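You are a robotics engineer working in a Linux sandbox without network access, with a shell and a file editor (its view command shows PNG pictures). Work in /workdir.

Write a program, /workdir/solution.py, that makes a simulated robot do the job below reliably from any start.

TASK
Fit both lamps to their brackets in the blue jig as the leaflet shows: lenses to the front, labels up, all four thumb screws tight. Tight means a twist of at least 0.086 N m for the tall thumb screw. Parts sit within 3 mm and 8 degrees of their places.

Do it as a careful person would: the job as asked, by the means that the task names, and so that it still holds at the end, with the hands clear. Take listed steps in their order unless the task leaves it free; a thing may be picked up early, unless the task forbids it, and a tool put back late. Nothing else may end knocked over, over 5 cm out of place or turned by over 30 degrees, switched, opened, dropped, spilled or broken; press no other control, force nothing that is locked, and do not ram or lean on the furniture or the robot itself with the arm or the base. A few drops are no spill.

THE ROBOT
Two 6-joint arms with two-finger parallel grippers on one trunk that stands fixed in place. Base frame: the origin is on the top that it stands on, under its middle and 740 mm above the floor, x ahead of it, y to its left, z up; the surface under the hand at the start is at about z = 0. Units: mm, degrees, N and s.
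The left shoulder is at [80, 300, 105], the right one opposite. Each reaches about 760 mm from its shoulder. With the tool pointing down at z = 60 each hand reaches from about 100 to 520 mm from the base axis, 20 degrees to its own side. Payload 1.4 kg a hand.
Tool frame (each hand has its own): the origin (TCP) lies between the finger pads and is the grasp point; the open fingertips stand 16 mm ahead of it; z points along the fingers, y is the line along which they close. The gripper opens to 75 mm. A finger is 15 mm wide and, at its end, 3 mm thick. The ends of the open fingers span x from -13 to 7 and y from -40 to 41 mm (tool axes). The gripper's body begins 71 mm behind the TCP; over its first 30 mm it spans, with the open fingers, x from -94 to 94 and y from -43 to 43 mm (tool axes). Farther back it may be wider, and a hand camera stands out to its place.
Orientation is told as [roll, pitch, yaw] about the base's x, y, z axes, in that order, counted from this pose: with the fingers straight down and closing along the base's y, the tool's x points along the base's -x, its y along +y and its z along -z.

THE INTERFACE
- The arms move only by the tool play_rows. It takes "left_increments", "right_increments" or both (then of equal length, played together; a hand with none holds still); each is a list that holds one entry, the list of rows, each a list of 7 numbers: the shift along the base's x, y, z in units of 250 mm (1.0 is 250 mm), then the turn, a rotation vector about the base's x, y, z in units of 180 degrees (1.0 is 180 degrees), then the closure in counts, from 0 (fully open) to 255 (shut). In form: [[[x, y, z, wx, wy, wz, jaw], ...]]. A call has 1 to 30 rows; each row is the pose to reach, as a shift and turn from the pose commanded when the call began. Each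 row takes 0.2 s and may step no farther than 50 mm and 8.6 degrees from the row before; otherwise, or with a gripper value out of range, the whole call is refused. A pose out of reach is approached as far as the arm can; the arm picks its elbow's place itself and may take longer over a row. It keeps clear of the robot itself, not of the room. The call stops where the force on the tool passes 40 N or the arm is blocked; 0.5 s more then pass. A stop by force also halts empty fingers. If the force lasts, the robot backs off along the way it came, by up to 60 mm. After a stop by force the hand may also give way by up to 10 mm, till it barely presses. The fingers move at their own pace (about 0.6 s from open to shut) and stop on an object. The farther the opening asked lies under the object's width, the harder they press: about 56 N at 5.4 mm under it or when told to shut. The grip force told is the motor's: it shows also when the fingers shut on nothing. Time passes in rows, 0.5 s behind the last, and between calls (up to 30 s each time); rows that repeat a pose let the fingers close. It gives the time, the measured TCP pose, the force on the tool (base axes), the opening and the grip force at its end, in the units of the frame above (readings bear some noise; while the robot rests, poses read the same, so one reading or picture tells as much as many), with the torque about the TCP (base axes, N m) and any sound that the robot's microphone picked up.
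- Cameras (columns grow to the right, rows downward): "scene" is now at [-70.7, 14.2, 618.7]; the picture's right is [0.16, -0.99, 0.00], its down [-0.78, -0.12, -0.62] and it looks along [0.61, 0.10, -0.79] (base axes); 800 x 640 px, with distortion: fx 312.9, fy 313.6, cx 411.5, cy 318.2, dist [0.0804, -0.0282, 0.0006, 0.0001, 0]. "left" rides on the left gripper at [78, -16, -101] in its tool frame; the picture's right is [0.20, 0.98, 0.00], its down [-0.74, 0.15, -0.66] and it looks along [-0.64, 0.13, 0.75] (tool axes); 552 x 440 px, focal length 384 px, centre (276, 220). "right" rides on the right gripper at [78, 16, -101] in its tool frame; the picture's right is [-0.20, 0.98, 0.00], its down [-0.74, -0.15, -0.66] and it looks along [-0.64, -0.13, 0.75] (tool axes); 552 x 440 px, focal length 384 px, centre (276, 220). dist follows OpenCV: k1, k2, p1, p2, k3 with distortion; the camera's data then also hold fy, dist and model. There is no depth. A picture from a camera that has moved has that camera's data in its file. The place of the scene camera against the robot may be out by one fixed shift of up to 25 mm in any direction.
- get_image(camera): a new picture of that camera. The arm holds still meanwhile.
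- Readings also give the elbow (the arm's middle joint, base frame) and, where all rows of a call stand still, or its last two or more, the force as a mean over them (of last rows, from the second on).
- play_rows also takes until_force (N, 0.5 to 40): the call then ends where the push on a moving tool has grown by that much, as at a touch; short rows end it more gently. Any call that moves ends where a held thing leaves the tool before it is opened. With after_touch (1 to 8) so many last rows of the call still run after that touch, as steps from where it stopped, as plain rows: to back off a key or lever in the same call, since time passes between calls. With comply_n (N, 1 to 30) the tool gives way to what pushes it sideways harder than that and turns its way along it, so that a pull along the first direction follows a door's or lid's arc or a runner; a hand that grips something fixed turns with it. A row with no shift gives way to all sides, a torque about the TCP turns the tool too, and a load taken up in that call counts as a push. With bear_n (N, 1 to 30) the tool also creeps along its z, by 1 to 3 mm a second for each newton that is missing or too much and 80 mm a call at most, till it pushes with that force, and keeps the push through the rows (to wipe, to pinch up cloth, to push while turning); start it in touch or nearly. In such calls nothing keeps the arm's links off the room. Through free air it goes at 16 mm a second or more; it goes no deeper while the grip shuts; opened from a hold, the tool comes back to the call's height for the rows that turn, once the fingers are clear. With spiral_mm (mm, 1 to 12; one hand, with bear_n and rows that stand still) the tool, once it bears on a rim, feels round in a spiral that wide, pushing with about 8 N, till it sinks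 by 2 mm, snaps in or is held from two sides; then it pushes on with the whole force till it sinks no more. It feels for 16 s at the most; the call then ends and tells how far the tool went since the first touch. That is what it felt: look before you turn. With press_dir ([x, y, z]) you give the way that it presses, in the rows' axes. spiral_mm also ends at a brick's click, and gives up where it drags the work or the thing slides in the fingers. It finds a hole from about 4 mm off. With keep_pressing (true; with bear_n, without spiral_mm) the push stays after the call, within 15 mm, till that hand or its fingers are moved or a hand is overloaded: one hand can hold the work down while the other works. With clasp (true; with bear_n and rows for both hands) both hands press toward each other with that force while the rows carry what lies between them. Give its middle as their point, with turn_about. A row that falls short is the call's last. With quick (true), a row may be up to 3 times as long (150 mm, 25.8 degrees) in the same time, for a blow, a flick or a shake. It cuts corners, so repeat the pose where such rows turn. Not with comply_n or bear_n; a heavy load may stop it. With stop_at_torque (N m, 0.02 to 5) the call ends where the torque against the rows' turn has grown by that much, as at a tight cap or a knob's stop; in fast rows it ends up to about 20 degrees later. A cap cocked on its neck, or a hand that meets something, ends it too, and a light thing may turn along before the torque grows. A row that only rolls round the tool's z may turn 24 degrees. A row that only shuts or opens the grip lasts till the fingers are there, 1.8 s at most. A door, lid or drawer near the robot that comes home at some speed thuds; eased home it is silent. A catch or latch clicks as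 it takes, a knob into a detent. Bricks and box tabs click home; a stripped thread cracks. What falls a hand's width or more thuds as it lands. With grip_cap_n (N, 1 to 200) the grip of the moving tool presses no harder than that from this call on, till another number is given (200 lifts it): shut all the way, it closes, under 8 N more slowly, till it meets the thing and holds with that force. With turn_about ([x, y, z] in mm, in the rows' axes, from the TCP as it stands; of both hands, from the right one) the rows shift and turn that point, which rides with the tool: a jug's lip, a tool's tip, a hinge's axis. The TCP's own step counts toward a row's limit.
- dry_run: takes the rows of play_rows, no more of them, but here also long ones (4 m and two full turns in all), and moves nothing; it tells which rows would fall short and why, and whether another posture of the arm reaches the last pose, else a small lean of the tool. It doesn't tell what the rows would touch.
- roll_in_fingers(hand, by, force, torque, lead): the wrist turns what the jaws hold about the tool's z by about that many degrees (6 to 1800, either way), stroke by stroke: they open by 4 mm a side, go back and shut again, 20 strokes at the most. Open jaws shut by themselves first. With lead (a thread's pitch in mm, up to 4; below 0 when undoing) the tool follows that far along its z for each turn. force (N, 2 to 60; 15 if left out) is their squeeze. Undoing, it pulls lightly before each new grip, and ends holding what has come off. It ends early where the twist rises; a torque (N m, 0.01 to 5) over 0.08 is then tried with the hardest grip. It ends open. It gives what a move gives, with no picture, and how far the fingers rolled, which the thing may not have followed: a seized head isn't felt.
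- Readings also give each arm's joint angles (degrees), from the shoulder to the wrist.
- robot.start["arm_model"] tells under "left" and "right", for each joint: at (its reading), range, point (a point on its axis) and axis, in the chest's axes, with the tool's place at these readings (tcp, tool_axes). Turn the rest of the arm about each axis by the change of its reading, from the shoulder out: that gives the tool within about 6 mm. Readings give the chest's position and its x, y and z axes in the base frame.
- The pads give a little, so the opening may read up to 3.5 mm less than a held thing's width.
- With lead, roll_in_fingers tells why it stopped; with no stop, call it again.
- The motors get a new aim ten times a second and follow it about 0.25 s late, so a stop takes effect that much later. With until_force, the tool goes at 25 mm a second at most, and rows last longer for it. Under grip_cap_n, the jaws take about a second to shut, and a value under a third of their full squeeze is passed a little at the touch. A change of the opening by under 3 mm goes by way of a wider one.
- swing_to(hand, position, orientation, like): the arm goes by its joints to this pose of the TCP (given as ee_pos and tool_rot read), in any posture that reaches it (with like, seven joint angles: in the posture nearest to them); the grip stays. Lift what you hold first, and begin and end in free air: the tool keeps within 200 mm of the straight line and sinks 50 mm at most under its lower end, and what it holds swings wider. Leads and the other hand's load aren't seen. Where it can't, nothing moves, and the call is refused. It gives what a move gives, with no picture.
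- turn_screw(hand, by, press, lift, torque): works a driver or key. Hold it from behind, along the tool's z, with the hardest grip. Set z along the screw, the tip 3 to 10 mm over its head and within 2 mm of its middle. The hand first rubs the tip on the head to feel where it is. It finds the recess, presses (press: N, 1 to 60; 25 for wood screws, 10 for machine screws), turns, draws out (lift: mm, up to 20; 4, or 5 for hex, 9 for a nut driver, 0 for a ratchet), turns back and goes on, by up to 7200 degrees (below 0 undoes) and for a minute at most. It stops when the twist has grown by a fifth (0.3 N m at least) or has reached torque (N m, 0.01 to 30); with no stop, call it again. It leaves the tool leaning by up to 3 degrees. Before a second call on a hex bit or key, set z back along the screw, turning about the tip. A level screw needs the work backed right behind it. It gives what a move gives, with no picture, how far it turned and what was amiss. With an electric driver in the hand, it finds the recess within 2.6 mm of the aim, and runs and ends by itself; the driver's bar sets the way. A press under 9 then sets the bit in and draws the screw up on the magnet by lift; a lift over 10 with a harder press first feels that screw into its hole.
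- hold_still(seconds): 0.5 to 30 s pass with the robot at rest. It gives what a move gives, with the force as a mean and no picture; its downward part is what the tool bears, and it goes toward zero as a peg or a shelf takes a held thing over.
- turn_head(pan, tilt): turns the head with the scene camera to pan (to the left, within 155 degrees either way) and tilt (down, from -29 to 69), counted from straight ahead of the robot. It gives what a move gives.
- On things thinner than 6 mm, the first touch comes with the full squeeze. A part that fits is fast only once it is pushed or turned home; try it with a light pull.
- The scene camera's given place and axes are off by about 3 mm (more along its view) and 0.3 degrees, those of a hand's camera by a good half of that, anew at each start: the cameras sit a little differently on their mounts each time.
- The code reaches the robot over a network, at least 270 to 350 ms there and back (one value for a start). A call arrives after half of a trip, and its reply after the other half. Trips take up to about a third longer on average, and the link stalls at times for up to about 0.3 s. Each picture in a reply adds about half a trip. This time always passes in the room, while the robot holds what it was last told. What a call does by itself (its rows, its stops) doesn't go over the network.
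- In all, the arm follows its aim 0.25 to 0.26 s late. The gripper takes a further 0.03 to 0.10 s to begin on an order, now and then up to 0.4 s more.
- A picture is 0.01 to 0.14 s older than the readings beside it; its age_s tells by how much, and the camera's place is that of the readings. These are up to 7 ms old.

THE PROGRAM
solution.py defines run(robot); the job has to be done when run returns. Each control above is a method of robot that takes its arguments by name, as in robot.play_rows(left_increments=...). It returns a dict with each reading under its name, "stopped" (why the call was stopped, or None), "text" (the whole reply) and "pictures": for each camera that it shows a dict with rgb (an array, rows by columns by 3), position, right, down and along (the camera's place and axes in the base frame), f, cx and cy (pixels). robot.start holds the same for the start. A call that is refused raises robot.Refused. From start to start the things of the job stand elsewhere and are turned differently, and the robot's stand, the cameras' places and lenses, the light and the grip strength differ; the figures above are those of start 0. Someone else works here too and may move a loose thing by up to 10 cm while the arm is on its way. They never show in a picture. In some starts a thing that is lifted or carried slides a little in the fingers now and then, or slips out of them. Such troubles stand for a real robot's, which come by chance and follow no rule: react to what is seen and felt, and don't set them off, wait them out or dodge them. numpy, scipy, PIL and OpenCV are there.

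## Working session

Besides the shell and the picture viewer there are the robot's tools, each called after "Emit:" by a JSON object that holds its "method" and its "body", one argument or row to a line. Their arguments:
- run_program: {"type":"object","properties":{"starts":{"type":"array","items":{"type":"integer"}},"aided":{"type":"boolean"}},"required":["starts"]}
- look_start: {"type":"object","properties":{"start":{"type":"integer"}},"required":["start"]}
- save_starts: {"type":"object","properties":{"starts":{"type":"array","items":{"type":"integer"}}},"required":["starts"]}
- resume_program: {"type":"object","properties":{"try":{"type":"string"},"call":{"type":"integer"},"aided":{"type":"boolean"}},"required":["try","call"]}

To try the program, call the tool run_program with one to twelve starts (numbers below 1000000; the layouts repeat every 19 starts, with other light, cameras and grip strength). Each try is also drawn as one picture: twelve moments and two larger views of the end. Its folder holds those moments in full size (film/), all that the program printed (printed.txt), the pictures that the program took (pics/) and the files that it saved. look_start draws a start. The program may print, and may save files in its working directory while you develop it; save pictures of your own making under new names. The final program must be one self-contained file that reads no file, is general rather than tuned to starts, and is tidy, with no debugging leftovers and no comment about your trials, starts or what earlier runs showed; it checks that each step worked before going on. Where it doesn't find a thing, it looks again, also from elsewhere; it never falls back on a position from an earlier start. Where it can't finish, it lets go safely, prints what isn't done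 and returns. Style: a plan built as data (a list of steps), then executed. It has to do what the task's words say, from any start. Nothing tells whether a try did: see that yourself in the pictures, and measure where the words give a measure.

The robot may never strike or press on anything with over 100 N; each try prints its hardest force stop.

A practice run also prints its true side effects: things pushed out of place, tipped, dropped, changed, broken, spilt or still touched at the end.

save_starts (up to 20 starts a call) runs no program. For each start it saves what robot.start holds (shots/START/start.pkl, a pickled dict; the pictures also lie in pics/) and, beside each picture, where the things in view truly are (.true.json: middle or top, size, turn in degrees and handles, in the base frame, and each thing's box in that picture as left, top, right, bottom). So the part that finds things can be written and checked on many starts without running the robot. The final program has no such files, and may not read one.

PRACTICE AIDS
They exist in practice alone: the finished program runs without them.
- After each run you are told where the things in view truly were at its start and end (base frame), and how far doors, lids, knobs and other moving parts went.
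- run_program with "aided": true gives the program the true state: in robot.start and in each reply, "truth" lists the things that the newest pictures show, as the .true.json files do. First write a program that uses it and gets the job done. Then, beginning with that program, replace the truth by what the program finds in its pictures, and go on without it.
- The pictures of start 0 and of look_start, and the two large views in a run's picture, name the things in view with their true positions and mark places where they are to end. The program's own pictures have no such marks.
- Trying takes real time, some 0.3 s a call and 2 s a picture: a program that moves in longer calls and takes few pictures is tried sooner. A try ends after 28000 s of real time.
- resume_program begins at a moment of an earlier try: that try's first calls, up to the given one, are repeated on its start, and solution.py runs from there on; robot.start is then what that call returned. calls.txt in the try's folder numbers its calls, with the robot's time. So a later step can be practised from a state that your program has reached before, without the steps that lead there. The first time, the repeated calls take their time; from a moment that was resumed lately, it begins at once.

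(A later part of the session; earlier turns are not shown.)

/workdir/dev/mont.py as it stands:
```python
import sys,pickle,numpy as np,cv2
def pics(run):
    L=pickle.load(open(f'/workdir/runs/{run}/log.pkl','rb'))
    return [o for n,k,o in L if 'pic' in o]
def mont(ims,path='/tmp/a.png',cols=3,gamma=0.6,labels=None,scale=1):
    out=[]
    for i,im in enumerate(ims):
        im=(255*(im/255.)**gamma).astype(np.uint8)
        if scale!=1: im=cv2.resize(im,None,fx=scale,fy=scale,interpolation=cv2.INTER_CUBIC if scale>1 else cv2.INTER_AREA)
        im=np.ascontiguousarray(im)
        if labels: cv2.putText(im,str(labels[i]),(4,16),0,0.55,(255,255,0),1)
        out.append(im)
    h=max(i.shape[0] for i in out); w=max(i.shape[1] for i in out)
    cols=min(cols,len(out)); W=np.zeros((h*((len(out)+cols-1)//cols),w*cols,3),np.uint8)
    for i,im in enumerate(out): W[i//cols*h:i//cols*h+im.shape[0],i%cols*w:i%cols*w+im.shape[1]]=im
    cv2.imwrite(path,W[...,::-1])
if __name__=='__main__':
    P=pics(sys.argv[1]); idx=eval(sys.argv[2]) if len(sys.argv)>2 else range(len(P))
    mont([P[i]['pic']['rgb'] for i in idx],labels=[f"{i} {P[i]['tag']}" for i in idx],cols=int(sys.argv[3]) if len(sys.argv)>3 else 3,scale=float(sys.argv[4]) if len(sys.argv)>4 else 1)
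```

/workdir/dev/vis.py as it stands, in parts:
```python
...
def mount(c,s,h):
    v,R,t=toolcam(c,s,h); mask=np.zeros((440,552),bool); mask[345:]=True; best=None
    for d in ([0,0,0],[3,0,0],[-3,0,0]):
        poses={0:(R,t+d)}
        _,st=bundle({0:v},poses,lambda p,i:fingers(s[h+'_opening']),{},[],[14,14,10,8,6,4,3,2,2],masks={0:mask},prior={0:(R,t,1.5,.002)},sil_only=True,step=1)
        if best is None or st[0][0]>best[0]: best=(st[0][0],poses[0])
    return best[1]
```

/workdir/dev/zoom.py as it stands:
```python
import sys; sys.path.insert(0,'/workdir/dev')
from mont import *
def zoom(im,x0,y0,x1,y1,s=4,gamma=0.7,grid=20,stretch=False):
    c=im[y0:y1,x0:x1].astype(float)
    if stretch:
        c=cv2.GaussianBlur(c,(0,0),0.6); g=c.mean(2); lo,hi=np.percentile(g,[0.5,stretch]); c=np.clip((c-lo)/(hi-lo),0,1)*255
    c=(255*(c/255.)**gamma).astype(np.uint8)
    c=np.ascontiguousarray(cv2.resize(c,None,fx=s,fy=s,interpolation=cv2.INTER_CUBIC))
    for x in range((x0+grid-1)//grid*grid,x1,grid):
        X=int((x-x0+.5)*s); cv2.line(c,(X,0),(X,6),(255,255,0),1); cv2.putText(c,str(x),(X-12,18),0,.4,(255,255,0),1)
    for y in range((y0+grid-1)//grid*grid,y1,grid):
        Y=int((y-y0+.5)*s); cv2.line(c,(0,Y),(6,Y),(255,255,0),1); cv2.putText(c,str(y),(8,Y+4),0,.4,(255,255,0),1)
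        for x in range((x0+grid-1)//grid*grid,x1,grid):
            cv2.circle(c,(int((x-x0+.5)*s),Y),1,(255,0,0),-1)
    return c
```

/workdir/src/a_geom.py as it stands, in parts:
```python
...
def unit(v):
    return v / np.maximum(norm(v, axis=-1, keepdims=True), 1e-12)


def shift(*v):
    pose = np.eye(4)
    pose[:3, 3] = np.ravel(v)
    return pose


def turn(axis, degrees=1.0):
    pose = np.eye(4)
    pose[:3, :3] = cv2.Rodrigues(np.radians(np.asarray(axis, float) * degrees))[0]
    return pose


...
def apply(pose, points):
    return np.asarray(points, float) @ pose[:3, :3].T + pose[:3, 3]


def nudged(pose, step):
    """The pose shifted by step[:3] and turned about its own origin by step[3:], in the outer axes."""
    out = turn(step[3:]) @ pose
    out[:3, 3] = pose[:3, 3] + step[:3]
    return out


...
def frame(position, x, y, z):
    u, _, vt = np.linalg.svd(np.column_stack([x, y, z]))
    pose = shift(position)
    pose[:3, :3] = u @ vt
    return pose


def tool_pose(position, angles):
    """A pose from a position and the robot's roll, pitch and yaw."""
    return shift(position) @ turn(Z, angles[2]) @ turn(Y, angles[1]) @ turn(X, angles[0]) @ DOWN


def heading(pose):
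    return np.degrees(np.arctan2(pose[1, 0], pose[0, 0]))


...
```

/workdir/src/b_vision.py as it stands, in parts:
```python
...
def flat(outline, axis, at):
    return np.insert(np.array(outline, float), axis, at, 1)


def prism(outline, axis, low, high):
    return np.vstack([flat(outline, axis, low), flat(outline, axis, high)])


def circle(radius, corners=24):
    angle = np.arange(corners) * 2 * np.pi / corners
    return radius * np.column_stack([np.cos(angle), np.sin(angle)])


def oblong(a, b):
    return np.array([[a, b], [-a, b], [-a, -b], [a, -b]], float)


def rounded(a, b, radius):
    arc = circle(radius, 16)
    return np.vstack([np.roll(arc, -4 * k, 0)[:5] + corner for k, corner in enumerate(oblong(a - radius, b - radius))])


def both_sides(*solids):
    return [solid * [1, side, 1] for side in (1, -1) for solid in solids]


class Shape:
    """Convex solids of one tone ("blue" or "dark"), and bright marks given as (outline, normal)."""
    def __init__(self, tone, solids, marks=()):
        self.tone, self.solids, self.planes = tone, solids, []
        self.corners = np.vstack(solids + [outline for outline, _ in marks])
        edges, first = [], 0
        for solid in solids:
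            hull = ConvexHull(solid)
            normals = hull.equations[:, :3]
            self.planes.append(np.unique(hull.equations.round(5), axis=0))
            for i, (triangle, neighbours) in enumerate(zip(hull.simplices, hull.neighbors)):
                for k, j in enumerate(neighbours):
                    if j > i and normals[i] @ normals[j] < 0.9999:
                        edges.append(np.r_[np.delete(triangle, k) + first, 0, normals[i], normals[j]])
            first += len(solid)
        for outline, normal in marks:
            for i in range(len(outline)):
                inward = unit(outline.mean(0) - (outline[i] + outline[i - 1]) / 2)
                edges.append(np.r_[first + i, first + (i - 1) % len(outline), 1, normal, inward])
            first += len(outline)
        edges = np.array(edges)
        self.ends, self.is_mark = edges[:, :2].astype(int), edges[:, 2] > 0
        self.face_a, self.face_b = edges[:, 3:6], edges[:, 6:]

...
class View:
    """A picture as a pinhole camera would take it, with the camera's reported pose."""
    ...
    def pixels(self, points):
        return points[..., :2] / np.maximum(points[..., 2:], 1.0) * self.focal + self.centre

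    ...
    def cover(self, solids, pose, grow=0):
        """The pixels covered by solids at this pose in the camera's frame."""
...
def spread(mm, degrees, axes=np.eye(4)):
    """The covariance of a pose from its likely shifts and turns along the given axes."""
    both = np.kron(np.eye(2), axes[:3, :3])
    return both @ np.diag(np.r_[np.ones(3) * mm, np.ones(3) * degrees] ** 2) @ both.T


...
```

```bash
cd /workdir; cat > src/c_parts.py <<'E'
# ---------------------------------------------------------------- the parts

NEST_TOP, NEST_PITCH, AXIS_HEIGHT = 60.0, 135.5, 46.0
EAR_FACE, EAR_THICKNESS = 38.0, 1.5
LAMP_WIDTH, LAMP_HALF_HEIGHT = 68.0, 33.3
HEAD_RADIUS, HEAD_LENGTH, SHANK_LENGTH = 10.5, 9.0, 8.0
HOLDER_TOP = 16.0


def nest_solids():
    """Origin: the middle of the bracket's pocket, with x away from the lens."""
    walls = ([(-27.9, 0), (-27.9, 21.6), (-24.2, 21.6), (-21.2, 14.3), (-21.2, 0)],
             [(-21.2, 0), (-21.2, 12.3), (-19.5, 12.3), (-14.8, 5.2), (-14.8, 0)],
             [(27.3, 0), (27.3, 15.9), (16.3, 14.6), (15.2, 10.2), (15.2, 0)])
    stop = prism([(44.8, 0), (44.8, 8.2), (41.3, 8.2), (38.5, 4.1), (38.5, 0)], 0, -11.9, 11.9)
    post = prism([(27.3, 0), (33.6, 0), (33.6, 29), (27.3, 24.9)], 1, 14, 21.9)
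    plate = box(-27.9, 33.6, -44.8, 44.8, -9, 0)
    return [plate] + [prism(wall, 1, -21.9, 21.9) for wall in walls] + both_sides(stop, post)


def bracket_shape():
    """Origin: the middle of its underside, with y along the screws."""
    widths = [(14.5, 0), (14.5, 17.6), (10, 26), (7.6, 34.3), (7.6, AXIS_HEIGHT)]
    ear = [[(a, z), (-a, z), (-b, top), (b, top)] for (a, z), (b, top) in zip(widths, widths[1:])]
    ear = [prism(o, 1, EAR_FACE - EAR_THICKNESS, EAR_FACE) for o in ear + [circle(10.4) + [0, AXIS_HEIGHT]]]
    return Shape("dark", [box(-14.5, 14.5, -EAR_FACE, EAR_FACE, 0, EAR_THICKNESS)] + both_sides(*ear))


def lamp_shape():
    """Origin: midway between its threads, with x away from the lens and the label toward z."""
    sections = (-20.4, 33.4, 33.3, 11.7), (7, 33.4, 33.3, 11.7), (18.5, 32, 30.5, 11.7), (25.8, 27.7, 26.3, 8.4)
    body = np.vstack([flat(rounded(a, b, radius), 0, x) for x, a, b, radius in sections])
    boss = prism(np.vstack([circle(9, 12), circle(3.4, 6) + [0, 20.9]]), 1, -35, 35)
    lens = flat(rounded(25.7, 27.7, 4.3), 0, -20.4), -X
    label = flat(oblong(4.7, 13.1) - [0.35, 0], 2, LAMP_HALF_HEIGHT), Z
    threads = [(flat(circle(4, 12), 1, side * 35), side * Y) for side in (1, -1)]
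    return Shape("dark", [body, boss], [lens, label] + threads)


def finger_solids(opening):
    sections = (16, -5.1, 5.5, 0, 2.7), (4.7, -15.2, 6.1, -0.15, 4.3), (-10.4, -28.6, 5.7, 0.55, 7.1), \
        (-57, -65.2, 7.4, 2.6, 24.5)
    rings = [box(a, b, inner + opening / 2, outer + opening / 2, z, z)[::2] for z, a, b, inner, outer in sections]
    return both_sides(*[np.vstack(pair) for pair in zip(rings, rings[1:])])


def palm_solids(opening):
    return both_sides(box(-70, 12, opening / 2, opening / 2 + 30, -75, -56)) + [box(-90, 14, -50, 50, -90, -62)]


NEST = Shape("blue", nest_solids())
JIG = Shape("blue", nest_solids() + [solid + NEST_PITCH * X for solid in nest_solids()])
BRACKET, LAMP = bracket_shape(), lamp_shape()
# A screw's origin is the middle of its head; its shank points along -z.
SCREW = Shape("dark", [prism(circle(HEAD_RADIUS), 2, -HEAD_LENGTH / 2, HEAD_LENGTH / 2)])


E
cat > src/d_arm.py <<'E'
# ---------------------------------------------------------------- the arms

JOINTS = [0, 1, 3, 4, 5, 6]
FRICTION = np.array([0.37, 1.25, 1.0, 1.0, 1.0, 0.7])  # degrees by which a moving joint trails its command
SHAKE = FRICTION * [1, 1, -1, 1, 1, 1]
SAG = np.array([-0.05, 0.3, 0.13, 0.11, 0.12, 0.0])
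PER_DEGREE = np.array([1, 1, 1, 2.5, 2.5, 2.5])  # weighs a degree against a millimetre


class Trouble(Exception):
    """A step went wrong in a way that a fresh attempt may mend."""


class Chain:
    """The kinematics of one arm."""

    def __init__(self, start, hand):
        model, chest = start["arm_model"][hand], np.array(start["chest position"])
        self.at = np.array(model["at"])[JOINTS]
        self.low, self.high = np.array(model["range"])[JOINTS].T
        self.points, self.axes = np.array(model["point"])[JOINTS] + chest, unit(np.array(model["axis"])[JOINTS])
        self.tool = frame(model["tcp"] + chest, *model["tool_axes"])

    def unfold(self, joints):
        """The tool's pose, and each joint's point and axis."""
        pose, points, axes = np.eye(4), [], []
        for point, axis, angle in zip(self.points, self.axes, joints - self.at):
            points.append(apply(pose, point))
            axes.append(pose[:3, :3] @ axis)
            link = turn(axis, angle)
            link[:3, 3] = point - link[:3, :3] @ point
            pose = pose @ link
        return pose @ self.tool, np.array(points), np.array(axes)

    def pose(self, joints):
        return self.unfold(joints)[0]

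    def solve(self, goal, joints, margin=0.0, weights=PER_DEGREE):
        """The joints that come nearest to a pose, and by how much they miss it."""
        low, high = self.low + margin, self.high - margin
        joints = np.clip(joints, low, high)
        for _ in range(50):
            pose, points, axes = self.unfold(joints)
            miss = gap(goal, pose) * weights
            slopes = np.column_stack([np.radians(np.cross(axes, pose[:3, 3] - points)), axes]) * weights
            step = np.linalg.solve(slopes @ slopes.T + 0.02 * np.eye(6), slopes @ miss)
            slopes[((joints <= low) & (step < 0)) | ((joints >= high) & (step > 0))] = 0
            step = np.linalg.solve(slopes @ slopes.T + 0.02 * np.eye(6), slopes @ miss)
            if np.abs(step).max() < 0.005:
                break
            joints = np.clip(joints + step * min(1, 15 / np.abs(step).max()), low, high)
        return joints, norm(miss)


class Arm:
    """One arm with its hand and camera. Joint angles and poses are true ones: the readings plus found offsets."""

    def __init__(self, robot, hand):
        self.robot, self.hand, self.side = robot, hand, SIDE[hand]
        self.chain, self.reply = Chain(robot.start, hand), robot.start
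        self.offsets, self.bias, self.jaw = np.zeros(6), -SAG, 0.0
        self.aim = self.read_pose
        self.mount = inv(self.read_pose) @ View(robot.start["pictures"][hand]).pose

    def reading(self, name):
        return np.array(self.reply[f"{self.hand}_{name}"])

    @property
    def read_pose(self):
        return tool_pose(self.reading("ee_pos"), self.reading("tool_rot"))

    @property
    def joints(self):
        return self.chain.solve(self.read_pose, self.reading("joint angles")[JOINTS])[0] + self.offsets

    @property
    def pose(self):
        return self.chain.pose(self.joints)

    @property
    def opening(self):
        return float(self.reading("opening"))

    def posture(self, goal, margin=5.0):
        """The joints for a pose, or None where it is out of reach."""
        toward = goal[:3, 3] - self.chain.points[0]
        base = np.degrees(np.arctan2(toward[1], toward[0])) * self.chain.axes[0, 2]
        joints, miss = self.chain.solve(goal, np.array([base, 25, 80, 60, 90, 0]), margin)
        return joints if miss < 0.5 else None

    def sync(self):
        """Make the robot's commanded pose known, by swinging to where the hand already is."""
        self.aim = self.read_pose
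        self.reply = self.robot.swing_to(hand=self.hand, position=self.reading("ee_pos").tolist(),
                                         orientation=self.reading("tool_rot").tolist(),
                                         like=self.reading("joint angles").tolist())

    def play(self, path, jaws=None, **options):
        """Command a list of joint angles, one row each; rows that would step too far are split."""
        rows, last = [], self.aim
        for joints, jaw in zip(path, jaws or [self.jaw] * len(path)):
            pose = self.chain.pose(joints - self.offsets)
            step = gap(pose, last)
            parts = int(max(norm(step[:3]) / 48, norm(step[3:]) / 8.2)) + 1
            rows += [(nudged(last, step * (k + 1) / parts), jaw) for k in range(parts)]
            last = pose
        while rows:
            steps = [gap(pose, self.aim) for pose, _ in rows[:30]]
            count = next((k for k, step in enumerate(steps) if norm(step[3:]) > 160), len(steps))
            increments = [[*(step[:3] / 250), *(step[3:] / 180), jaw] for step, (_, jaw) in zip(steps[:count], rows)]
            self.reply = self.robot.play_rows(**{f"{self.hand}_increments": [np.array(increments).tolist()]}, **options)
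            (self.aim, self.jaw), rows = rows[count - 1], rows[count:]
            if self.reply["stopped"]:
                self.aim = self.read_pose
                raise Trouble(f"the {self.hand} hand was stopped: {self.reply['stopped']}")

    def follow(self, path, **options):
        """Move through joint angles, commanding each joint ahead by what its friction takes."""
        rates = np.diff([self.joints] + list(path), axis=0)
        lead = FRICTION * np.tanh(rates / (0.1 * np.abs(rates).max(1, keepdims=True) + 0.01))
        self.play(np.array(path) + self.bias + lead, **options)

    def line(self, goals, pace):
        """Joint angles along straight lines through poses, at about pace mm a row."""
        joints, path = self.joints, []
        last = self.chain.pose(joints)
        for goal in goals:
            step = gap(goal, last)
            count = int(norm(step * [1, 1, 1, 5, 5, 5]) / pace) + 1
            for k in range(count):
                joints, _ = self.chain.solve(nudged(last, step * (k + 1) / count), joints, 3, [1, 1, 1, .5, .5, .5])
                path.append(joints)
            last = goal
        return path

    def move(self, *goals, pace=25.0, **options):
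        self.follow(self.line(goals, pace), **options)

    def settle(self, goal, tolerance=1.0, tries=4):
        """Shake the joints through their friction until the hand rests at the pose; tells how far it misses."""
        joints, _ = self.chain.solve(goal, self.joints)
        for _ in range(tries):
            sizes = np.r_[0, np.linspace(1.9, 0.7, 16) * (-1) ** np.arange(16), 0]
            self.play(joints + self.bias + sizes[:, None] * SHAKE)
            self.bias = np.clip(self.bias + 0.7 * (joints - self.joints), -2.5, 2.5)
            miss = norm(gap(goal, self.pose)[:3])
            if miss < tolerance:
                break
        return miss

    def open_to(self, width, **options):
        self.play([self.chain.solve(self.aim, self.joints)[0] + self.offsets], [255 * (1 - width / 75)], **options)

    def look(self):
        view = View(self.robot.get_image(camera=self.hand)["pictures"][self.hand])
        view.joints, view.opening = self.joints, self.opening
        view.pose = self.pose @ self.mount
        view.blocked = view.cover(finger_solids(self.opening) + palm_solids(self.opening), inv(self.mount), 4)
        return view


E
cd dev; python - <<'E'
from lib import *
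import time
s=pickle.load(open('../shots/6/start.pkl','rb'))
class R: start=s
for h in SIDE:
    a=Arm(R,h); print(a.joints,gap(a.pose,a.read_pose),a.mount[:3,3])
    t=time.time()
    # reach for screw poses
    for al in (0,15,30,40):
      out=[]
      for (x,y) in ((257,-69),(257,131),(327,16),(393,131),(463,-69),(463,16),(463,131)):
        s_=a.side
        # screw axis toward the lamp
        ax=-s_*Y
        # tool z along ax, tool x down
        T0=frame([x,y+s_*48,106],-Z,np.cross(ax,-Z),ax)
        ok=[r for r in range(-180,180,10) if a.posture(T0@turn(Z,r)@turn(Y,al)) is not None]
        out.append((ok[0],ok[-1],len(ok)) if ok else None)
      print(h,al,out)
    print(time.time()-t)
E
```

```text
[ 0.51 25.09 76.74 78.76 89.19  1.02] [-0.  0. -0. -0. -0. -0.] [  78.2   -16.64 -100.86]
left 0 [(-80, 50, 14), None, (-100, 60, 17), None, (-110, 110, 23), (-110, 110, 23), None]
left 15 [(-90, 70, 17), None, (-60, 80, 15), (-10, 80, 10), (-70, 100, 18), (-50, 90, 15), (0, 90, 10)]
left 30 [(-70, 80, 16), (-20, 50, 8), (-50, 70, 13), (-10, 80, 10), (-30, 90, 13), (-20, 90, 12), (0, 80, 9)]
left 40 [(-70, 80, 16), (-20, 50, 8), (-40, 70, 12), (-10, 80, 10), (-20, 90, 12), (-20, 80, 11), (0, 80, 9)]
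4.798362970352173
[ 0.46 25.95 73.76 81.38 89.29  0.86] [-0. -0. -0. -0. -0.  0.] [  76.67   15.92 -101.36]
right 0 [None, (-70, 100, 18), (-60, 110, 18), (-110, 110, 23), None, (-110, 110, 23), (-110, 110, 23)]
right 15 [(-40, 60, 11), (-80, 90, 18), (-80, 70, 16), (-90, 100, 20), (-90, 30, 13), (-90, 60, 16), (-110, 100, 22)]
right 30 [(-50, 50, 11), (-80, 90, 18), (-80, 60, 15), (-90, 70, 17), (-80, 20, 11), (-90, 30, 13), (-100, 30, 14)]
right 40 [(-50, 40, 10), (-80, 70, 16), (-80, 40, 13), (-90, 40, 14), (-80, 10, 10), (-90, 20, 12), (-100, 10, 12)]
4.180314064025879
```

```bash
cd /workdir; cat > src/e_find.py <<'E'
# ---------------------------------------------------------------- finding things that stand on the table

def darkness(view):
    """From 0 to 1, how much each pixel looks like a black part rather than the mat or the jig."""
    red, green, blue = np.moveaxis(view.smooth, 2, 0)
    level = view.smooth.mean(2)
    mat = (green > 1.08 * red) & (green > 1.03 * blue) & ~view.blocked
    ground = np.percentile(level[mat] if mat.sum() > 3000 else level[~view.blocked], 65)
    return np.clip((0.68 - level / ground) / 0.25, 0, 1) * (view.blueness < 0.12)


def blueness(view):
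    return np.clip((view.blueness - 0.11) / 0.1, 0, 1)


def on_level(view, pixels, height):
    """Where the rays through pixels meet a level plane."""
    rays, eye = view.rays(pixels) @ view.pose[:3, :3].T, view.pose[:3, 3]
    return eye + rays * (height - eye[2]) / np.minimum(rays[..., 2:], -1e-3)


def search(view, shape, likeness, stances, where):
    """Poses at which the shape's outline matches the picture, as (score, pose), the best first.

    stances are the poses to try, less their place on the table; where tells which places may be tried.
    """
    size = norm(np.ptp(shape.corners, axis=0))
    middle = (shape.corners.min(0) + shape.corners.max(0)) / 2
    height, to_camera = apply(stances[0], middle)[2], inv(view.pose)
    seeds = on_level(view, np.argwhere((likeness > 0.5) & ~view.blocked)[:, ::-1], height)
    seeds = seeds[where(seeds) & (norm(seeds - view.pose[:3, 3], axis=1) < 1100)]
    cells, which = np.unique((seeds[:, :2] // (size / 3)), axis=0, return_inverse=True)
    found = []
    for members in (seeds[which.ravel() == k] for k in range(len(cells))):
        seed = members.mean(0)
        centre = apply(to_camera, seed)
        scale = view.focal[0] / centre[2]
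        if len(members) < 0.004 * (size * scale) ** 2:
            continue
        zoom = 40 / (size * scale)
        corner = view.pixels(centre) - 40 / zoom
        warp = np.column_stack([np.eye(2), -corner]) * zoom
        patch, known = (cv2.warpAffine(cv2.blur(image.astype(np.float32), (int(1 / zoom) | 1,) * 2), warp, (80, 80))
                        for image in (likeness * ~view.blocked, ~view.blocked))
        patch += 0.4 * (1 - known)
        for stance in stances:
            pose = shift(seed - apply(stance, middle)) @ stance
            stencil = outline_stencil(view, shape, to_camera @ pose, corner + 12 / zoom, zoom)
            scores = cv2.matchTemplate(patch, stencil, cv2.TM_CCORR)
            move = np.array(np.unravel_index(scores.argmax(), scores.shape))[::-1] - 12
            pose = shift(on_level(view, view.pixels(centre) + move / zoom, height) - seed) @ pose
            found.append((float(scores.max()), pose))
    return sorted((entry for entry in found if where(entry[1][None, :3, 3])[0]), key=lambda entry: -entry[0])


def outline_stencil(view, shape, pose, corner, zoom):
    """Weights that add up to 1 inside the shape's outline and to -1 in a band around it."""
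    def drawn(solids):
        mask = np.zeros((112, 112), np.uint8)
        for solid in solids:
            points = np.clip((view.pixels(apply(pose, solid)) - corner) * zoom * 2 + 0.5, -999, 999)
            cv2.fillConvexPoly(mask, cv2.convexHull((points * 8).astype(np.int32)), 1, shift=3)
        return cv2.resize(mask.astype(np.float32), (56, 56), interpolation=cv2.INTER_AREA)

    eye = inv(pose)[:3, 3]
    whole = drawn(shape.solids)
    marks = drawn([outline for outline, normal in shape.marks if (eye - outline[0]) @ normal > 0])
    band = cv2.dilate(whole, cv2.getStructuringElement(cv2.MORPH_ELLIPSE, (9, 9))) - whole + 0.3 * marks
    inside = whole - marks
    return inside / max(inside.sum(), 1) - band / max(band.sum(), 1)


def apart(found, distance, least):
    """The best of the poses that lie near one another."""
    kept = []
    for score, pose in found:
        if score >= least and all(norm(pose[:2, 3] - other[:2, 3]) > distance for _, other in kept):
            kept.append((score, pose))
    return kept


def upright(height, headings):
    return [shift(0, 0, height) @ turn(Z, angle) for angle in headings]


E
sed -i 's/self.tone, self.solids, self.planes = tone, solids, \[\]/self.tone, self.solids, self.marks, self.planes = tone, solids, marks, []/' src/b_vision.py
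cat > dev/f1.py <<'E'
from lib import *
import time
ims=[]
where=lambda p:(p[:,0]>100)&(p[:,0]<560)&(abs(p[:,1])<520)
for n in eval(sys.argv[1]):
    s=pickle.load(open(f'../shots/{n}/start.pkl','rb')); tr=json.load(open(f'../shots/{n}/pics/000_scene.true.json'))['things']
    v=View(s['pictures']['scene']); d=darkness(v); t=time.time()
    J=apart(search(v,JIG,blueness(v),upright(NEST_TOP,range(-20,21,10)),lambda p:where(p)&(abs(p[:,1])<250)),100,.2)
    print('start',n,'jig',[(round(a,2),P[:2,3],heading(P)) for a,P in J[:2]],round(time.time()-t,1),[(o['centre'],o['yaw']) for o in tr if o['name']=='leaflet'])
    for name,sh,st,dist in (('bracket',BRACKET,upright(0,range(0,180,15)),50),('spot lamp',LAMP,upright(33.3,range(0,360,30)),50),('screw',SCREW,[shift(0,0,20.5)],25)):
        t=time.time(); F=apart(search(v,sh,d,st,where),dist,.3); T=[o for o in tr if o['name'].endswith(name)]
        txt=[]
        for a,P in F[:6]:
            o=min(tr,key=lambda o:norm(P[:2,3]-o['centre'][:2])); e=P[:2,3]-o['centre'][:2]
            txt.append(f"{a:.2f}:"+(f"{'OK' if o in T else o['name'][-7:]}({e[0]:.0f},{e[1]:.0f},{(heading(P)-o['yaw'])%180-90:.0f})" if norm(e)<45 else f"X{P[:2,3].round()}"))
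        print('  ',name,len(T),' '.join(txt),round(time.time()-t,1))
    ims.append(np.hstack([v.rgb[150:480,220:680],np.dstack([(d[150:480,220:680]*255).astype(np.uint8)]*3)]))
mont(ims[:8],cols=2,gamma=1)
E
cd dev; python f1.py "range(8)"
```

```text
start 0 jig [(0.82, array([320.3 ,  26.92]), np.float64(0.0))] 0.1 [([611.0, 16.0, 133.0], -92.0)]
   bracket 2 0.84:OK(22,12,1) 0.75:OK(18,12,2) 0.45:X[ 145. -329.] 0.45:X[473. 172.] 0.44:X[555. 437.] 0.44:ot lamp(20,-4,-50) 1.1
   spot lamp 2 0.63:OK(16,8,8) 0.56:OK(20,14,-5) 0.50:X[556. 444.] 0.47:X[ 560. -437.] 0.41:bracket(-5,-3,2) 0.40:X[ 114. -287.] 0.9
   screw 4 0.67:OK(19,7,-14) 0.67:OK(18,8,-14) 0.67:OK(18,8,-14) 0.66:OK(20,7,-14) 0.40:X[508. 404.] 0.39:X[305. 261.] 1.3
start 1 jig [(0.83, array([319.38,  20.98]), np.float64(0.0))] 0.0 [([622.0, 123.0, 133.0], -91.0)]
   bracket 2 0.88:OK(15,2,2) 0.83:OK(15,4,-5) 0.47:ot lamp(17,-7,-45) 0.47:ot lamp(23,-19,-70) 0.46:X[557. 436.] 0.45:X[ 145. -344.] 0.9
   spot lamp 2 0.71:OK(12,3,5) 0.69:OK(11,7,-0) 0.51:X[551. 439.] 0.46:bracket(5,-5,2) 0.46:X[ 113. -301.] 0.44:X[113. 300.] 1.1
   screw 4 0.72:OK(14,-3,37) 0.71:OK(16,-2,37) 0.71:OK(14,-2,37) 0.70:OK(15,-2,37) 0.49:X[235.  84.] 0.42:X[459. 279.] 1.5
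start 2 jig [(0.83, array([319.46, -68.2 ]), np.float64(0.0)), (0.33, array([192.49, -23.19]), np.float64(-20.0))] 0.1 [([597.0, -113.0, 133.0], -92.0)]
   bracket 2 0.80:OK(15,13,1) 0.76:OK(14,17,5) 0.55:ot lamp(22,-5,-61) 0.49:ot lamp(19,12,-33) 0.48:X[549. 340.] 0.46:X[145. 365.] 1.2
   spot lamp 2 0.64:OK(12,18,14) 0.64:OK(14,23,12) 0.47:X[559. 460.] 0.44:X[114. 319.] 0.43:X[511. 441.] 0.43:X[ 112. -286.] 0.8
   screw 4 0.65:OK(19,8,-30) 0.63:OK(19,8,-30) 0.61:OK(21,6,-30) 0.58:OK(19,7,-30) 0.44:X[495. 246.] 0.42:X[505. 418.] 1.2
start 3 jig [(0.8, array([303.04,  28.26]), np.float64(0.0)), (0.48, array([437.54,  28.67]), np.float64(0.0))] 0.1 [([600.0, -6.0, 133.0], -87.0)]
   bracket 2 0.85:OK(-3,11,-3) 0.81:OK(-2,17,-4) 0.50:ot lamp(5,-5,-60) 0.48:X[535. 448.] 0.46:X[ 555. -323.] 0.46:X[ 118. -335.] 0.9
   spot lamp 2 0.56:OK(-5,13,-4) 0.56:OK(-4,14,15) 0.54:X[555. 449.] 0.50:bracket(-20,4,-4) 0.49:X[ 536. -438.] 0.49:bracket(-18,10,12) 1.0
   screw 4 0.74:OK(2,4,-22) 0.73:OK(1,4,-22) 0.71:OK(2,3,-22) 0.69:OK(3,1,-22) 0.56:X[315. 378.] 0.51:X[250. 207.] 1.5
start 4 jig [(0.81, array([287.15,  19.87]), np.float64(0.0))] 0.0 [([604.0, 60.0, 133.0], -87.0)]
   bracket 2 0.84:OK(-11,0,4) 0.78:OK(-10,1,8) 0.48:X[ 527. -322.] 0.48:X[523. 432.] 0.47:ot lamp(0,-19,-72) 0.47:ot lamp(27,7,-11) 1.1
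   spot lamp 2 0.67:OK(-18,-1,-12) 0.67:OK(-16,0,4) 0.52:X[ 551. -448.] 0.52:X[502. 425.] 0.48:bracket(-17,-5,-22) 0.47:X[ 548. -312.] 0.8
   screw 4 0.65:OK(-8,-2,-12) 0.63:OK(-9,-1,-12) 0.63:OK(-9,-1,-12) 0.62:OK(-9,-1,-12) 0.51:bracket(30,30,49) 0.48:X[262. 366.] 1.2
start 5 jig [(0.81, array([319.43,  31.15]), np.float64(0.0)), (0.33, array([194.83,  77.01]), np.float64(-20.0))] 0.0 [([615.0, 145.0, 133.0], -85.0)]
   bracket 2 0.83:OK(20,16,-1) 0.76:OK(20,14,7) 0.51:ot lamp(30,-2,-64) 0.50:ot lamp(25,0,-48) 0.49:X[554. 448.] 0.47:X[145. 360.] 1.0
   spot lamp 2 0.78:OK(15,15,-4) 0.71:OK(17,17,-3) 0.48:bracket(14,16,22) 0.48:X[554. 456.] 0.45:X[117. 313.] 0.43:X[ 113. -283.] 1.0
   screw 4 0.73:OK(16,10,10) 0.72:OK(17,12,10) 0.71: holder(11,-14,10) 0.70:OK(16,11,10) 0.52:X[278. 191.] 0.41:X[504. 408.] 1.4
start 6 jig [(0.81, array([294.87,  19.25]), np.float64(0.0))] 0.1 [([616.0, 135.0, 133.0], -92.0)]
   bracket 2 0.83:OK(-7,0,0) 0.80:OK(-4,5,0) 0.52:ot lamp(-7,27,64) 0.48:X[ 115. -347.] 0.48:ot lamp(6,-12,-53) 0.45:X[537. 437.] 1.6
   spot lamp 2 0.74:OK(-6,-1,-11) 0.65:OK(-7,6,7) 0.50:X[518. 434.] 0.45:X[ 546. -455.] 0.45:X[ 555. -318.] 0.42:bracket(-35,-17,0) 0.8
   screw 4 0.80:OK(-11,-1,71) 0.70:OK(-7,-5,-16) 0.69:OK(-7,-6,-16) 0.67:OK(-8,-4,-16) 0.45:bracket(34,-14,-60) 0.41:bracket(-33,23,-30) 1.1
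start 7 jig [(0.85, array([305.6 ,  10.52]), np.float64(0.0)), (0.5, array([442.16,   9.08]), np.float64(0.0))] 0.1 [([619.0, -7.0, 133.0], -94.0)]
   bracket 2 0.83:OK(2,-9,5) 0.72:OK(2,-9,7) 0.51:X[555. 418.] 0.50:ot lamp(36,10,2) 0.49:X[ 547. -342.] 0.48:X[ 134. -363.] 1.2
   spot lamp 2 0.73:OK(-2,-10,2) 0.65:OK(-3,-10,-8) 0.51:X[558. 416.] 0.50:bracket(-4,-14,-10) 0.46:X[ 105. -315.] 0.44:X[556. 519.] 1.1
   screw 4 0.82:OK(-4,-9,-17) 0.73:OK(2,-12,8) 0.69:OK(2,-11,8) 0.68:OK(2,-11,8) 0.52:X[256. 338.] 0.42:X[513. 291.] 1.6
```

View /tmp/a.png

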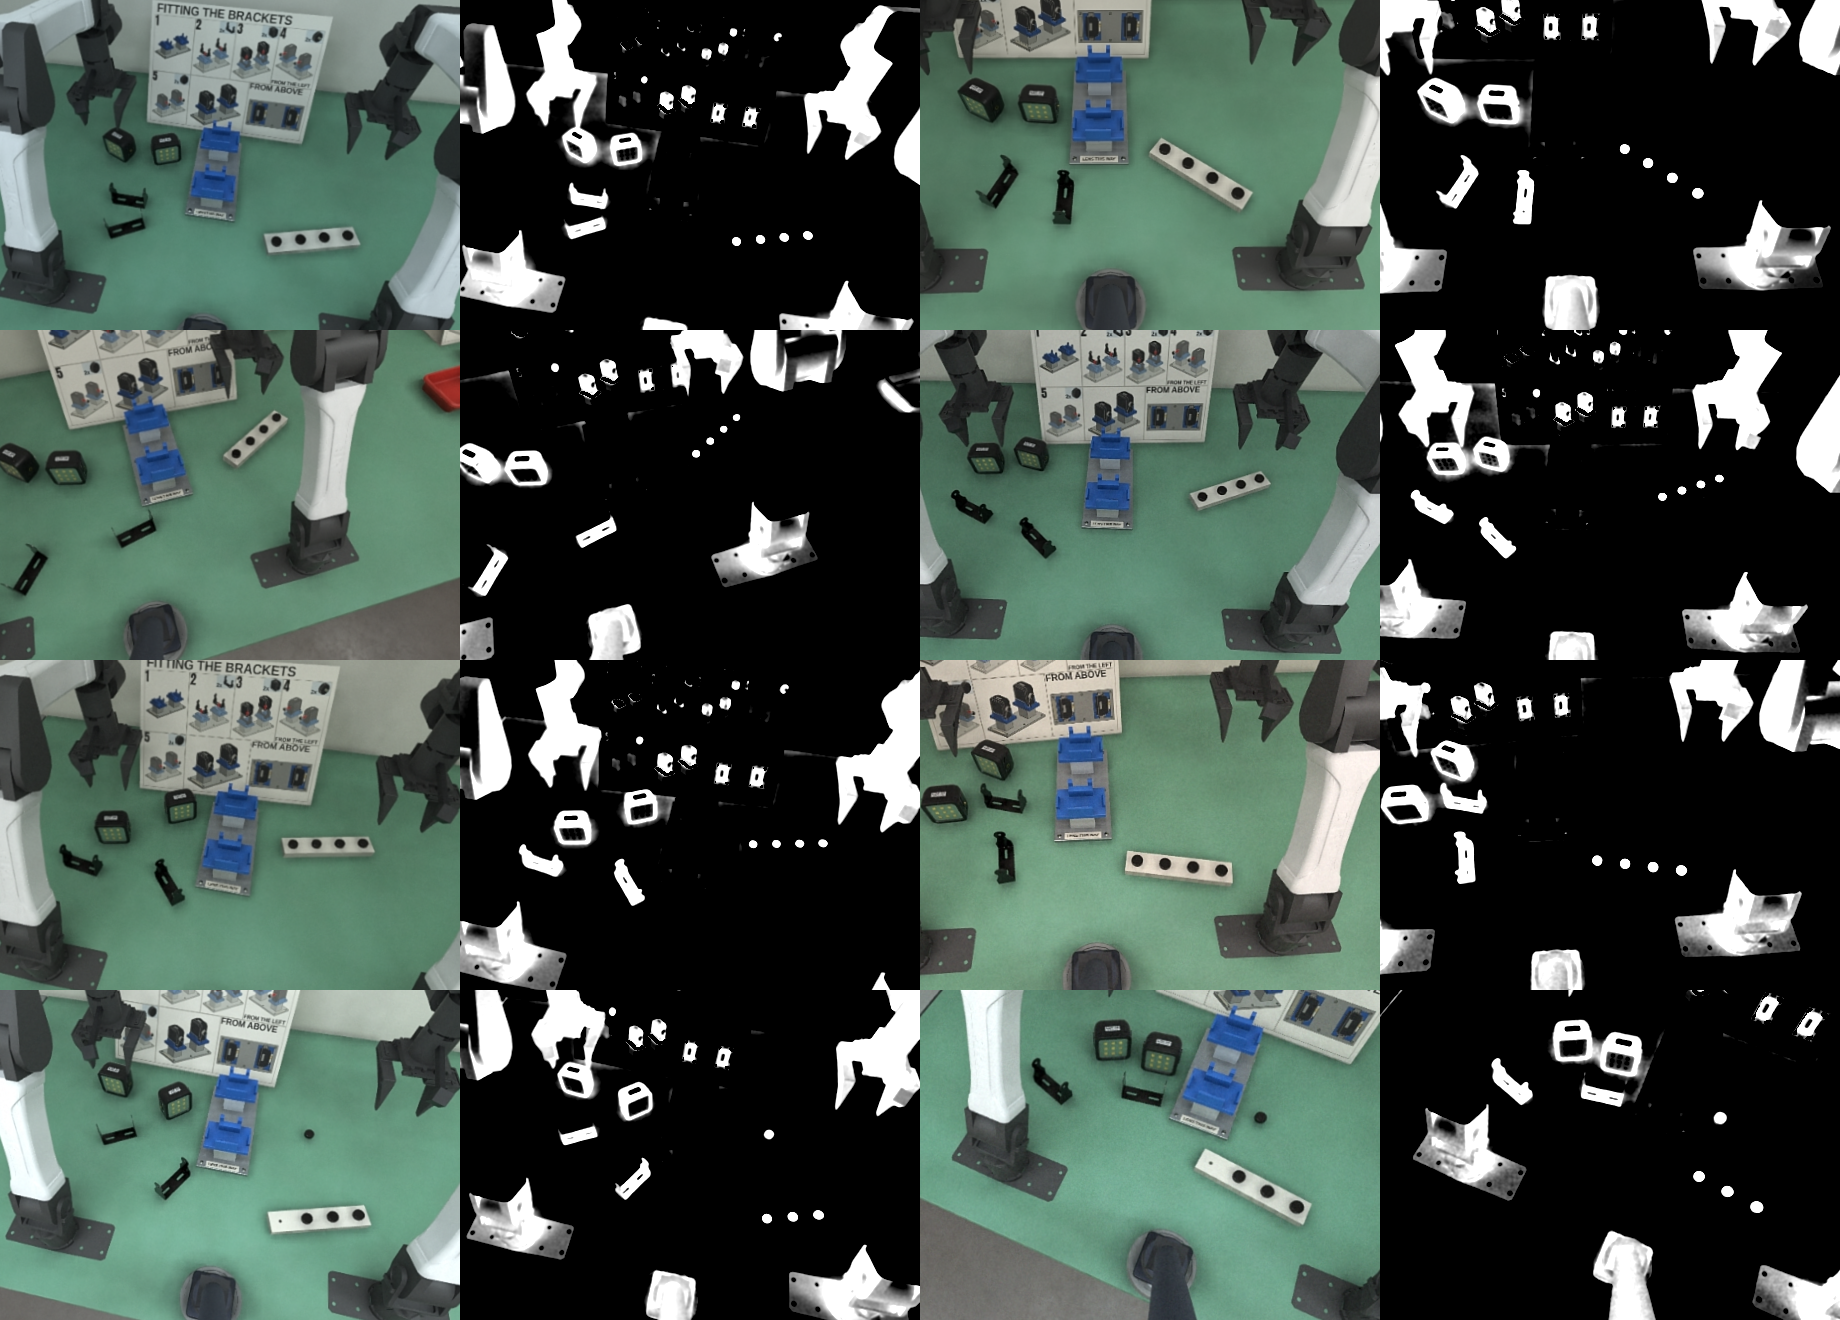

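```bash
cd /workdir; sed -i 's|np.clip((0.68 - level / ground) / 0.25, 0, 1)|np.clip((0.6 - level / ground) / 0.22, 0, 1)|' src/e_find.py
cat > dev/f2.py <<'E'
from lib import *
import time
def mountfit(v,mount,op):
    v.blocked=np.zeros((440,552),bool); v.blocked[345:]=True
    sh=Shape('dark',finger_solids(op)); best=None
    fits=[Fit(v,sh,shift(dx,0,0)@inv(mount),spread(2,.2),14) for dx in (0,-3,3)]
    f=max(fits,key=lambda f:f.support)
    return f
s=pickle.load(open('../shots/6/start.pkl','rb'))
class R: start=s
A={h:Arm(R,h) for h in SIDE}
for run in ('002_start6','003_start6'):
  for i,o in enumerate(pics(run)):
    if 'dist' in o['pic']: continue
    v=View(o['pic']); st=o['state']; h=min(A,key=lambda h:norm(v.pose[:3,3]-st[h+'_ee_pos']))
    m=inv(tool_pose(st[h+'_ee_pos'],st[h+'_tool_rot']))@v.pose
    t=time.time(); f=mountfit(v,A[h].mount,st[h+'_opening'])
    print(run[:3],i,h,st[h+'_opening'],gap(m,A[h].mount),gap(f.pose,inv(A[h].mount)),round(f.share,2),round(time.time()-t,2))
for n in range(0,19,3):
    s=pickle.load(open(f'../shots/{n}/start.pkl','rb')); R.start=s
    for h in SIDE:
        a=Arm(R,h); f=mountfit(View(s['pictures'][h]),a.mount,a.opening); print(n,h,a.mount[:3,3],gap(f.pose,inv(a.mount)),inv(f.pose)[:3,3],round(f.share,2),np.sqrt(np.diag(inv(f.information))))
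E
cd dev; python f2.py
```

```text
002 0 right 75.1 [-0.6   0.11  0.89 -0.05 -0.24  0.1 ] [-2.34 -0.07  0.75 -0.04 -0.1  -0.1 ] 0.97 0.09
002 1 right 75.1 [ 0.57 -0.37  0.77  0.    0.17  0.1 ] [-2.34 -0.03  0.73 -0.05 -0.09 -0.1 ] 0.95 0.18
002 2 right 75.1 [-0.83 -0.25  1.89 -0.08 -0.44 -0.18] [-2.33 -0.07  0.74 -0.04 -0.09 -0.09] 0.97 0.18
002 3 right 75.1 [ 0.71 -2.03 -0.22 -0.04  0.04 -0.45] [-2.37 -0.08  0.8  -0.06 -0.05 -0.12] 0.88 0.09
002 4 right 75.1 [ 1.06 -1.13  0.31  0.   -0.04  0.02] [-2.31  0.02  0.69 -0.06 -0.07 -0.06] 0.77 0.09
002 5 right 75.1 [-0.99 -1.11  2.42  0.15 -0.88 -0.07] [-2.32 -0.03  0.73 -0.03 -0.09 -0.09] 0.94 0.08
002 6 right 75.1 [ 0.76  0.13  1.36  0.05  0.   -0.11] [-2.35 -0.05  0.72 -0.01 -0.07 -0.11] 0.95 0.09
002 7 left 75.1 [-0.48  0.18  0.52 -0.16 -0.13 -0.  ] [-1.67 -0.18 -4.39 -0.09 -0.03  0.12] 0.98 0.09
002 8 left 75.1 [-1.49  0.55 -0.21  0.06 -0.04  0.2 ] [-1.67 -0.14 -4.33 -0.1   0.02  0.11] 0.84 0.08
002 9 left 75.1 [-0.71  0.24  0.1   0.13 -0.03  0.11] [-1.67 -0.11 -4.38 -0.1  -0.01  0.14] 0.9 0.09
002 10 left 75.1 [-0.2  -0.23  2.42 -0.02 -0.39  0.18] [-1.67 -0.18 -4.35 -0.1   0.01  0.13] 0.87 0.08
002 11 left 75.1 [-1.32  0.81  1.   -0.21 -0.35 -0.  ] [-1.68 -0.15 -4.37 -0.07 -0.    0.11] 0.98 0.08
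002 12 left 75.1 [-1.43 -0.09  0.97  0.1  -0.3  -0.03] [-1.69 -0.13 -4.36 -0.09 -0.01  0.11] 0.94 0.09
002 13 left 75.1 [-0.73 -0.51  0.2   0.15 -0.06 -0.01] [-1.67 -0.19 -4.35 -0.1  -0.01  0.12] 0.93 0.09
002 14 left 75.1 [-0.3  -0.24  0.18  0.08 -0.08  0.05] [-1.69 -0.11 -4.4  -0.09  0.02  0.12] 0.92 0.08
003 0 left 75.1 [-0.6   0.18 -0.18  0.05  0.09  0.03] [-1.66 -0.19 -4.35 -0.1  -0.01  0.13] 0.86 0.09
003 1 left 48.8 [-0.39  0.28  0.28  0.08  0.01  0.02] [-1.64 -0.14 -5.34 -0.23  0.02  0.21] 0.79 0.09
003 2 left 25.2 [-0.58  0.18  0.25  0.06  0.06  0.01] [-1.69 -0.44 -4.26 -0.28  0.08  0.18] 0.7 0.1
003 3 left 0.0 [-0.48  0.18  0.26  0.05  0.03  0.  ] [-2.22 -0.18 -1.16  0.02 -0.13 -0.16] 0.68 0.09
003 4 left 75.1 [-0.06  0.27  0.01  0.07  0.09 -0.03] [-1.65 -0.21 -4.31 -0.09 -0.03  0.14] 0.86 0.09
003 5 right 75.1 [ 0.25 -0.12  0.04  0.06  0.01  0.  ] [-2.34 -0.07  0.74 -0.04 -0.1  -0.1 ] 0.98 0.08
003 6 right 48.8 [ 0.27 -0.3  -0.09 -0.01  0.08  0.04] [-2.34 -0.09  0.1  -0.18 -0.13 -0.19] 0.92 0.09
003 7 right 25.2 [-0.13 -0.09 -0.14 -0.02  0.05  0.07] [-2.26 -0.12  0.56 -0.31 -0.38 -0.12] 0.94 0.09
003 8 right 0.0 [-0.04 -0.09 -0.12 -0.02  0.05  0.08] [-2.22  1.07  1.51 -0.31 -0.1  -0.1 ] 0.81 0.15
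003 9 right 74.4 [ 0.43  0.01  0.07 -0.    0.02  0.08] [-2.32 -0.05  0.48 -0.03 -0.11 -0.09] 0.97 0.18
003 10 right 74.4 [ 0.92 -0.97  0.06 -0.07 -0.02 -0.01] [-2.3   0.02  0.44 -0.07 -0.11 -0.08] 0.87 0.18
003 12 right 74.4 [ 0.93 -0.51  0.25 -0.01  0.02  0.02] [-2.29 -0.02  0.51 -0.05 -0.11 -0.08] 0.93 0.18
003 13 right 74.4 [-0.32  0.58  0.82  0.06  0.08  0.13] [-2.31 -0.04  0.47 -0.02 -0.1  -0.08] 0.89 0.16
003 14 right 74.4 [-0.1   0.    0.15  0.04  0.05 -0.03] [-2.31 -0.02  0.43 -0.04 -0.1  -0.09] 0.95 0.18
003 15 right 74.4 [ 0.33 -0.43  0.21 -0.    0.06  0.06] [-2.32  0.02  0.43 -0.   -0.06 -0.07] 0.83 0.11
003 16 right 74.4 [ 0.77 -0.74  0.05 -0.01 -0.02  0.06] [-2.32 -0.07  0.51 -0.03 -0.1  -0.11] 0.87 0.09
003 17 right 74.4 [ 1.13 -1.17 -0.09 -0.04 -0.01  0.01] [-2.3  -0.07  0.58  0.01 -0.07 -0.06] 0.82 0.08
003 18 right 74.4 [ 1.02 -0.66 -0.05  0.02  0.    0.07] [-2.43 -0.18  0.73 -0.03 -0.02 -0.21] 0.79 0.09
003 19 right 74.4 [ 1.4  -0.6  -0.09  0.   -0.01 -0.  ] [-2.32 -0.01  0.44 -0.02 -0.08 -0.08] 0.97 0.09
003 20 right 74.4 [ 0.53 -0.53 -0.02  0.02  0.06  0.06] [-2.31 -0.03  0.49 -0.06 -0.06 -0.05] 0.85 0.09
003 21 right 74.4 [-0.13  0.29 -0.    0.02  0.06  0.02] [-2.37 -0.11  0.56 -0.05 -0.04 -0.13] 0.86 0.09
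003 22 right 74.4 [0.13 0.01 0.36 0.05 0.05 0.07] [-2.32 -0.05  0.47 -0.03 -0.09 -0.09] 0.93 0.09
003 23 right 74.4 [ 0.08  0.34 -0.13 -0.02 -0.04  0.02] [-2.36 -0.07  0.54 -0.05 -0.07 -0.12] 0.9 0.08
003 24 right 74.4 [-0.13  0.54  0.23  0.03 -0.01 -0.01] [-2.32 -0.04  0.51 -0.04 -0.12 -0.09] 0.91 0.08
003 25 right 74.4 [ 0.05  0.26  0.7   0.03 -0.03  0.01] [-2.32 -0.    0.43 -0.03 -0.08 -0.09] 0.96 0.09
003 26 left 75.1 [-0.58  0.15  0.19  0.04  0.01  0.03] [-1.68 -0.21 -4.28 -0.09 -0.01  0.13] 0.92 0.09
003 27 left 75.1 [-0.08  0.29  0.03  0.06  0.07  0.01] [-1.68 -0.1  -4.39 -0.12  0.01  0.12] 0.86 0.09
003 28 left 75.1 [-0.63  0.21  0.27  0.04  0.02  0.  ] [-1.7  -0.17 -4.26 -0.09  0.01  0.11] 0.87 0.09
003 29 left 75.1 [-0.97  0.5  -0.26  0.02 -0.    0.17] [-1.66 -0.13 -4.36 -0.09 -0.01  0.14] 0.95 0.09
003 30 left 75.1 [-1.06  0.22  0.1   0.01 -0.02 -0.01] [-1.69 -0.07 -4.38 -0.15 -0.01  0.11] 0.96 0.09
003 31 left 74.7 [ 0.2   0.14  1.6   0.42  0.17 -0.23] [-1.7  -0.93  0.8   0.01  0.    0.11] 0.94 0.09
003 32 left 74.7 [-1.18 -0.09  0.13  0.06  0.03 -0.08] [-1.7  -0.09 -4.81 -0.09  0.01  0.09] 0.98 0.08
003 33 left 74.7 [-0.78  0.65 -0.05  0.01 -0.06  0.01] [-1.67 -0.01 -4.93 -0.13 -0.01  0.12] 0.98 0.08
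003 34 left 74.7 [-0.57  0.35  0.1   0.08  0.01  0.  ] [-1.68 -0.11 -4.82 -0.09 -0.02  0.1 ] 0.92 0.09
003 35 left 74.7 [-0.13  0.07  0.17  0.07  0.05 -0.06] [-1.7  -0.17 -4.74 -0.06 -0.01  0.09] 0.85 0.09
003 36 left 74.7 [-0.1   0.08  0.19  0.04 -0.   -0.01] [-1.7  -0.1  -4.85 -0.08  0.    0.08] 0.96 0.08
003 37 left 74.7 [-0.19  0.22  0.19  0.09  0.06 -0.04] [-1.7  -0.16 -4.74 -0.07 -0.02  0.08] 0.81 0.09
003 38 left 74.7 [-0.05  0.51 -0.06  0.02 -0.02  0.05] [-1.67 -0.06 -4.82 -0.08 -0.01  0.1 ] 0.78 0.09
003 39 left 74.7 [-0.16  0.34 -0.73  0.19 -0.01  0.14] [-1.68  0.   -4.96 -0.09  0.02  0.11] 0.98 0.08
0 left [  77.64  -15.61 -100.78] [-0.24 -1.68  0.34  0.16  0.03  0.13] [  76.95  -15.14 -101.92] 0.88 [0.23 0.14 0.23 0.21 0.45 0.19]
0 right [  78.24   15.76 -101.25] [ 0.86 -1.58 -1.99  0.05 -0.08 -0.15] [  76.11   14.25 -100.71] 0.96 [0.18 0.13 0.22 0.2  0.39 0.15]
3 left [  78.22  -15.96 -100.83] [-0.38 -2.18 -1.4   0.13  0.    0.08] [  76.    -15.1  -101.04] 0.76 [0.28 0.16 0.25 0.21 0.52 0.24]
3 right [  77.5    15.49 -101.23] [-0.72  1.46 -2.54 -0.2  -0.15 -0.27] [ 76.53  15.66 -98.62] 0.98 [0.18 0.13 0.22 0.19 0.38 0.16]
6 left [  78.2   -16.64 -100.86] [-1.66 -0.19 -4.36 -0.07 -0.03  0.13] [ 75.45 -14.44 -97.8 ] 0.98 [0.18 0.12 0.21 0.19 0.38 0.15]
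6 right [  76.67   15.92 -101.36] [-2.35 -0.08  0.76 -0.03 -0.09 -0.11] [  76.6    18.08 -102.04] 0.98 [0.18 0.13 0.23 0.18 0.38 0.15]
9 left [  77.32  -16.49 -100.82] [-0.1   1.1   1.35 -0.05 -0.    0.09] [  78.94  -16.71 -101.18] 0.98 [0.17 0.13 0.23 0.19 0.37 0.16]
9 right [  77.05   16.42 -101.32] [-0.41  0.61  1.88 -0.09 -0.14 -0.12] [  78.53   16.8  -102.47] 0.97 [0.17 0.13 0.23 0.19 0.37 0.15]
12 left [  76.81  -15.86 -101.03] [ 0.64  0.78 -2.09  0.03 -0.01 -0.06] [ 75.95 -16.37 -98.9 ] 0.97 [0.18 0.13 0.22 0.19 0.38 0.16]
12 right [  78.32   16.83 -101.23] [ 0.43 -0.98 -2.87  0.03 -0.05 -0.16] [ 75.92  15.77 -99.67] 0.98 [0.17 0.12 0.22 0.18 0.37 0.15]
15 left [  77.33  -16.09 -100.61] [-1.83  0.31 -2.46 -0.   -0.02  0.01] [ 76.34 -14.06 -98.56] 0.89 [0.23 0.14 0.23 0.22 0.45 0.2 ]
15 right [  78.27   16.82 -101.32] [ 0.86  0.89 -4.04 -0.06 -0.04 -0.1 ] [ 76.42  15.45 -97.77] 0.98 [0.17 0.12 0.22 0.19 0.37 0.15]
18 left [  77.16  -16.05 -100.56] [-0.71 -0.42 -1.09 -0.08  0.08  0.26] [  76.2   -14.91 -100.11] 0.98 [0.18 0.12 0.22 0.19 0.37 0.15]
18 right [  77.49   16.99 -101.14] [-0.07 -1.02 -1.62  0.01 -0.02  0.06] [  75.7    16.65 -100.57] 0.91 [0.18 0.13 0.22 0.18 0.38 0.15]
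```

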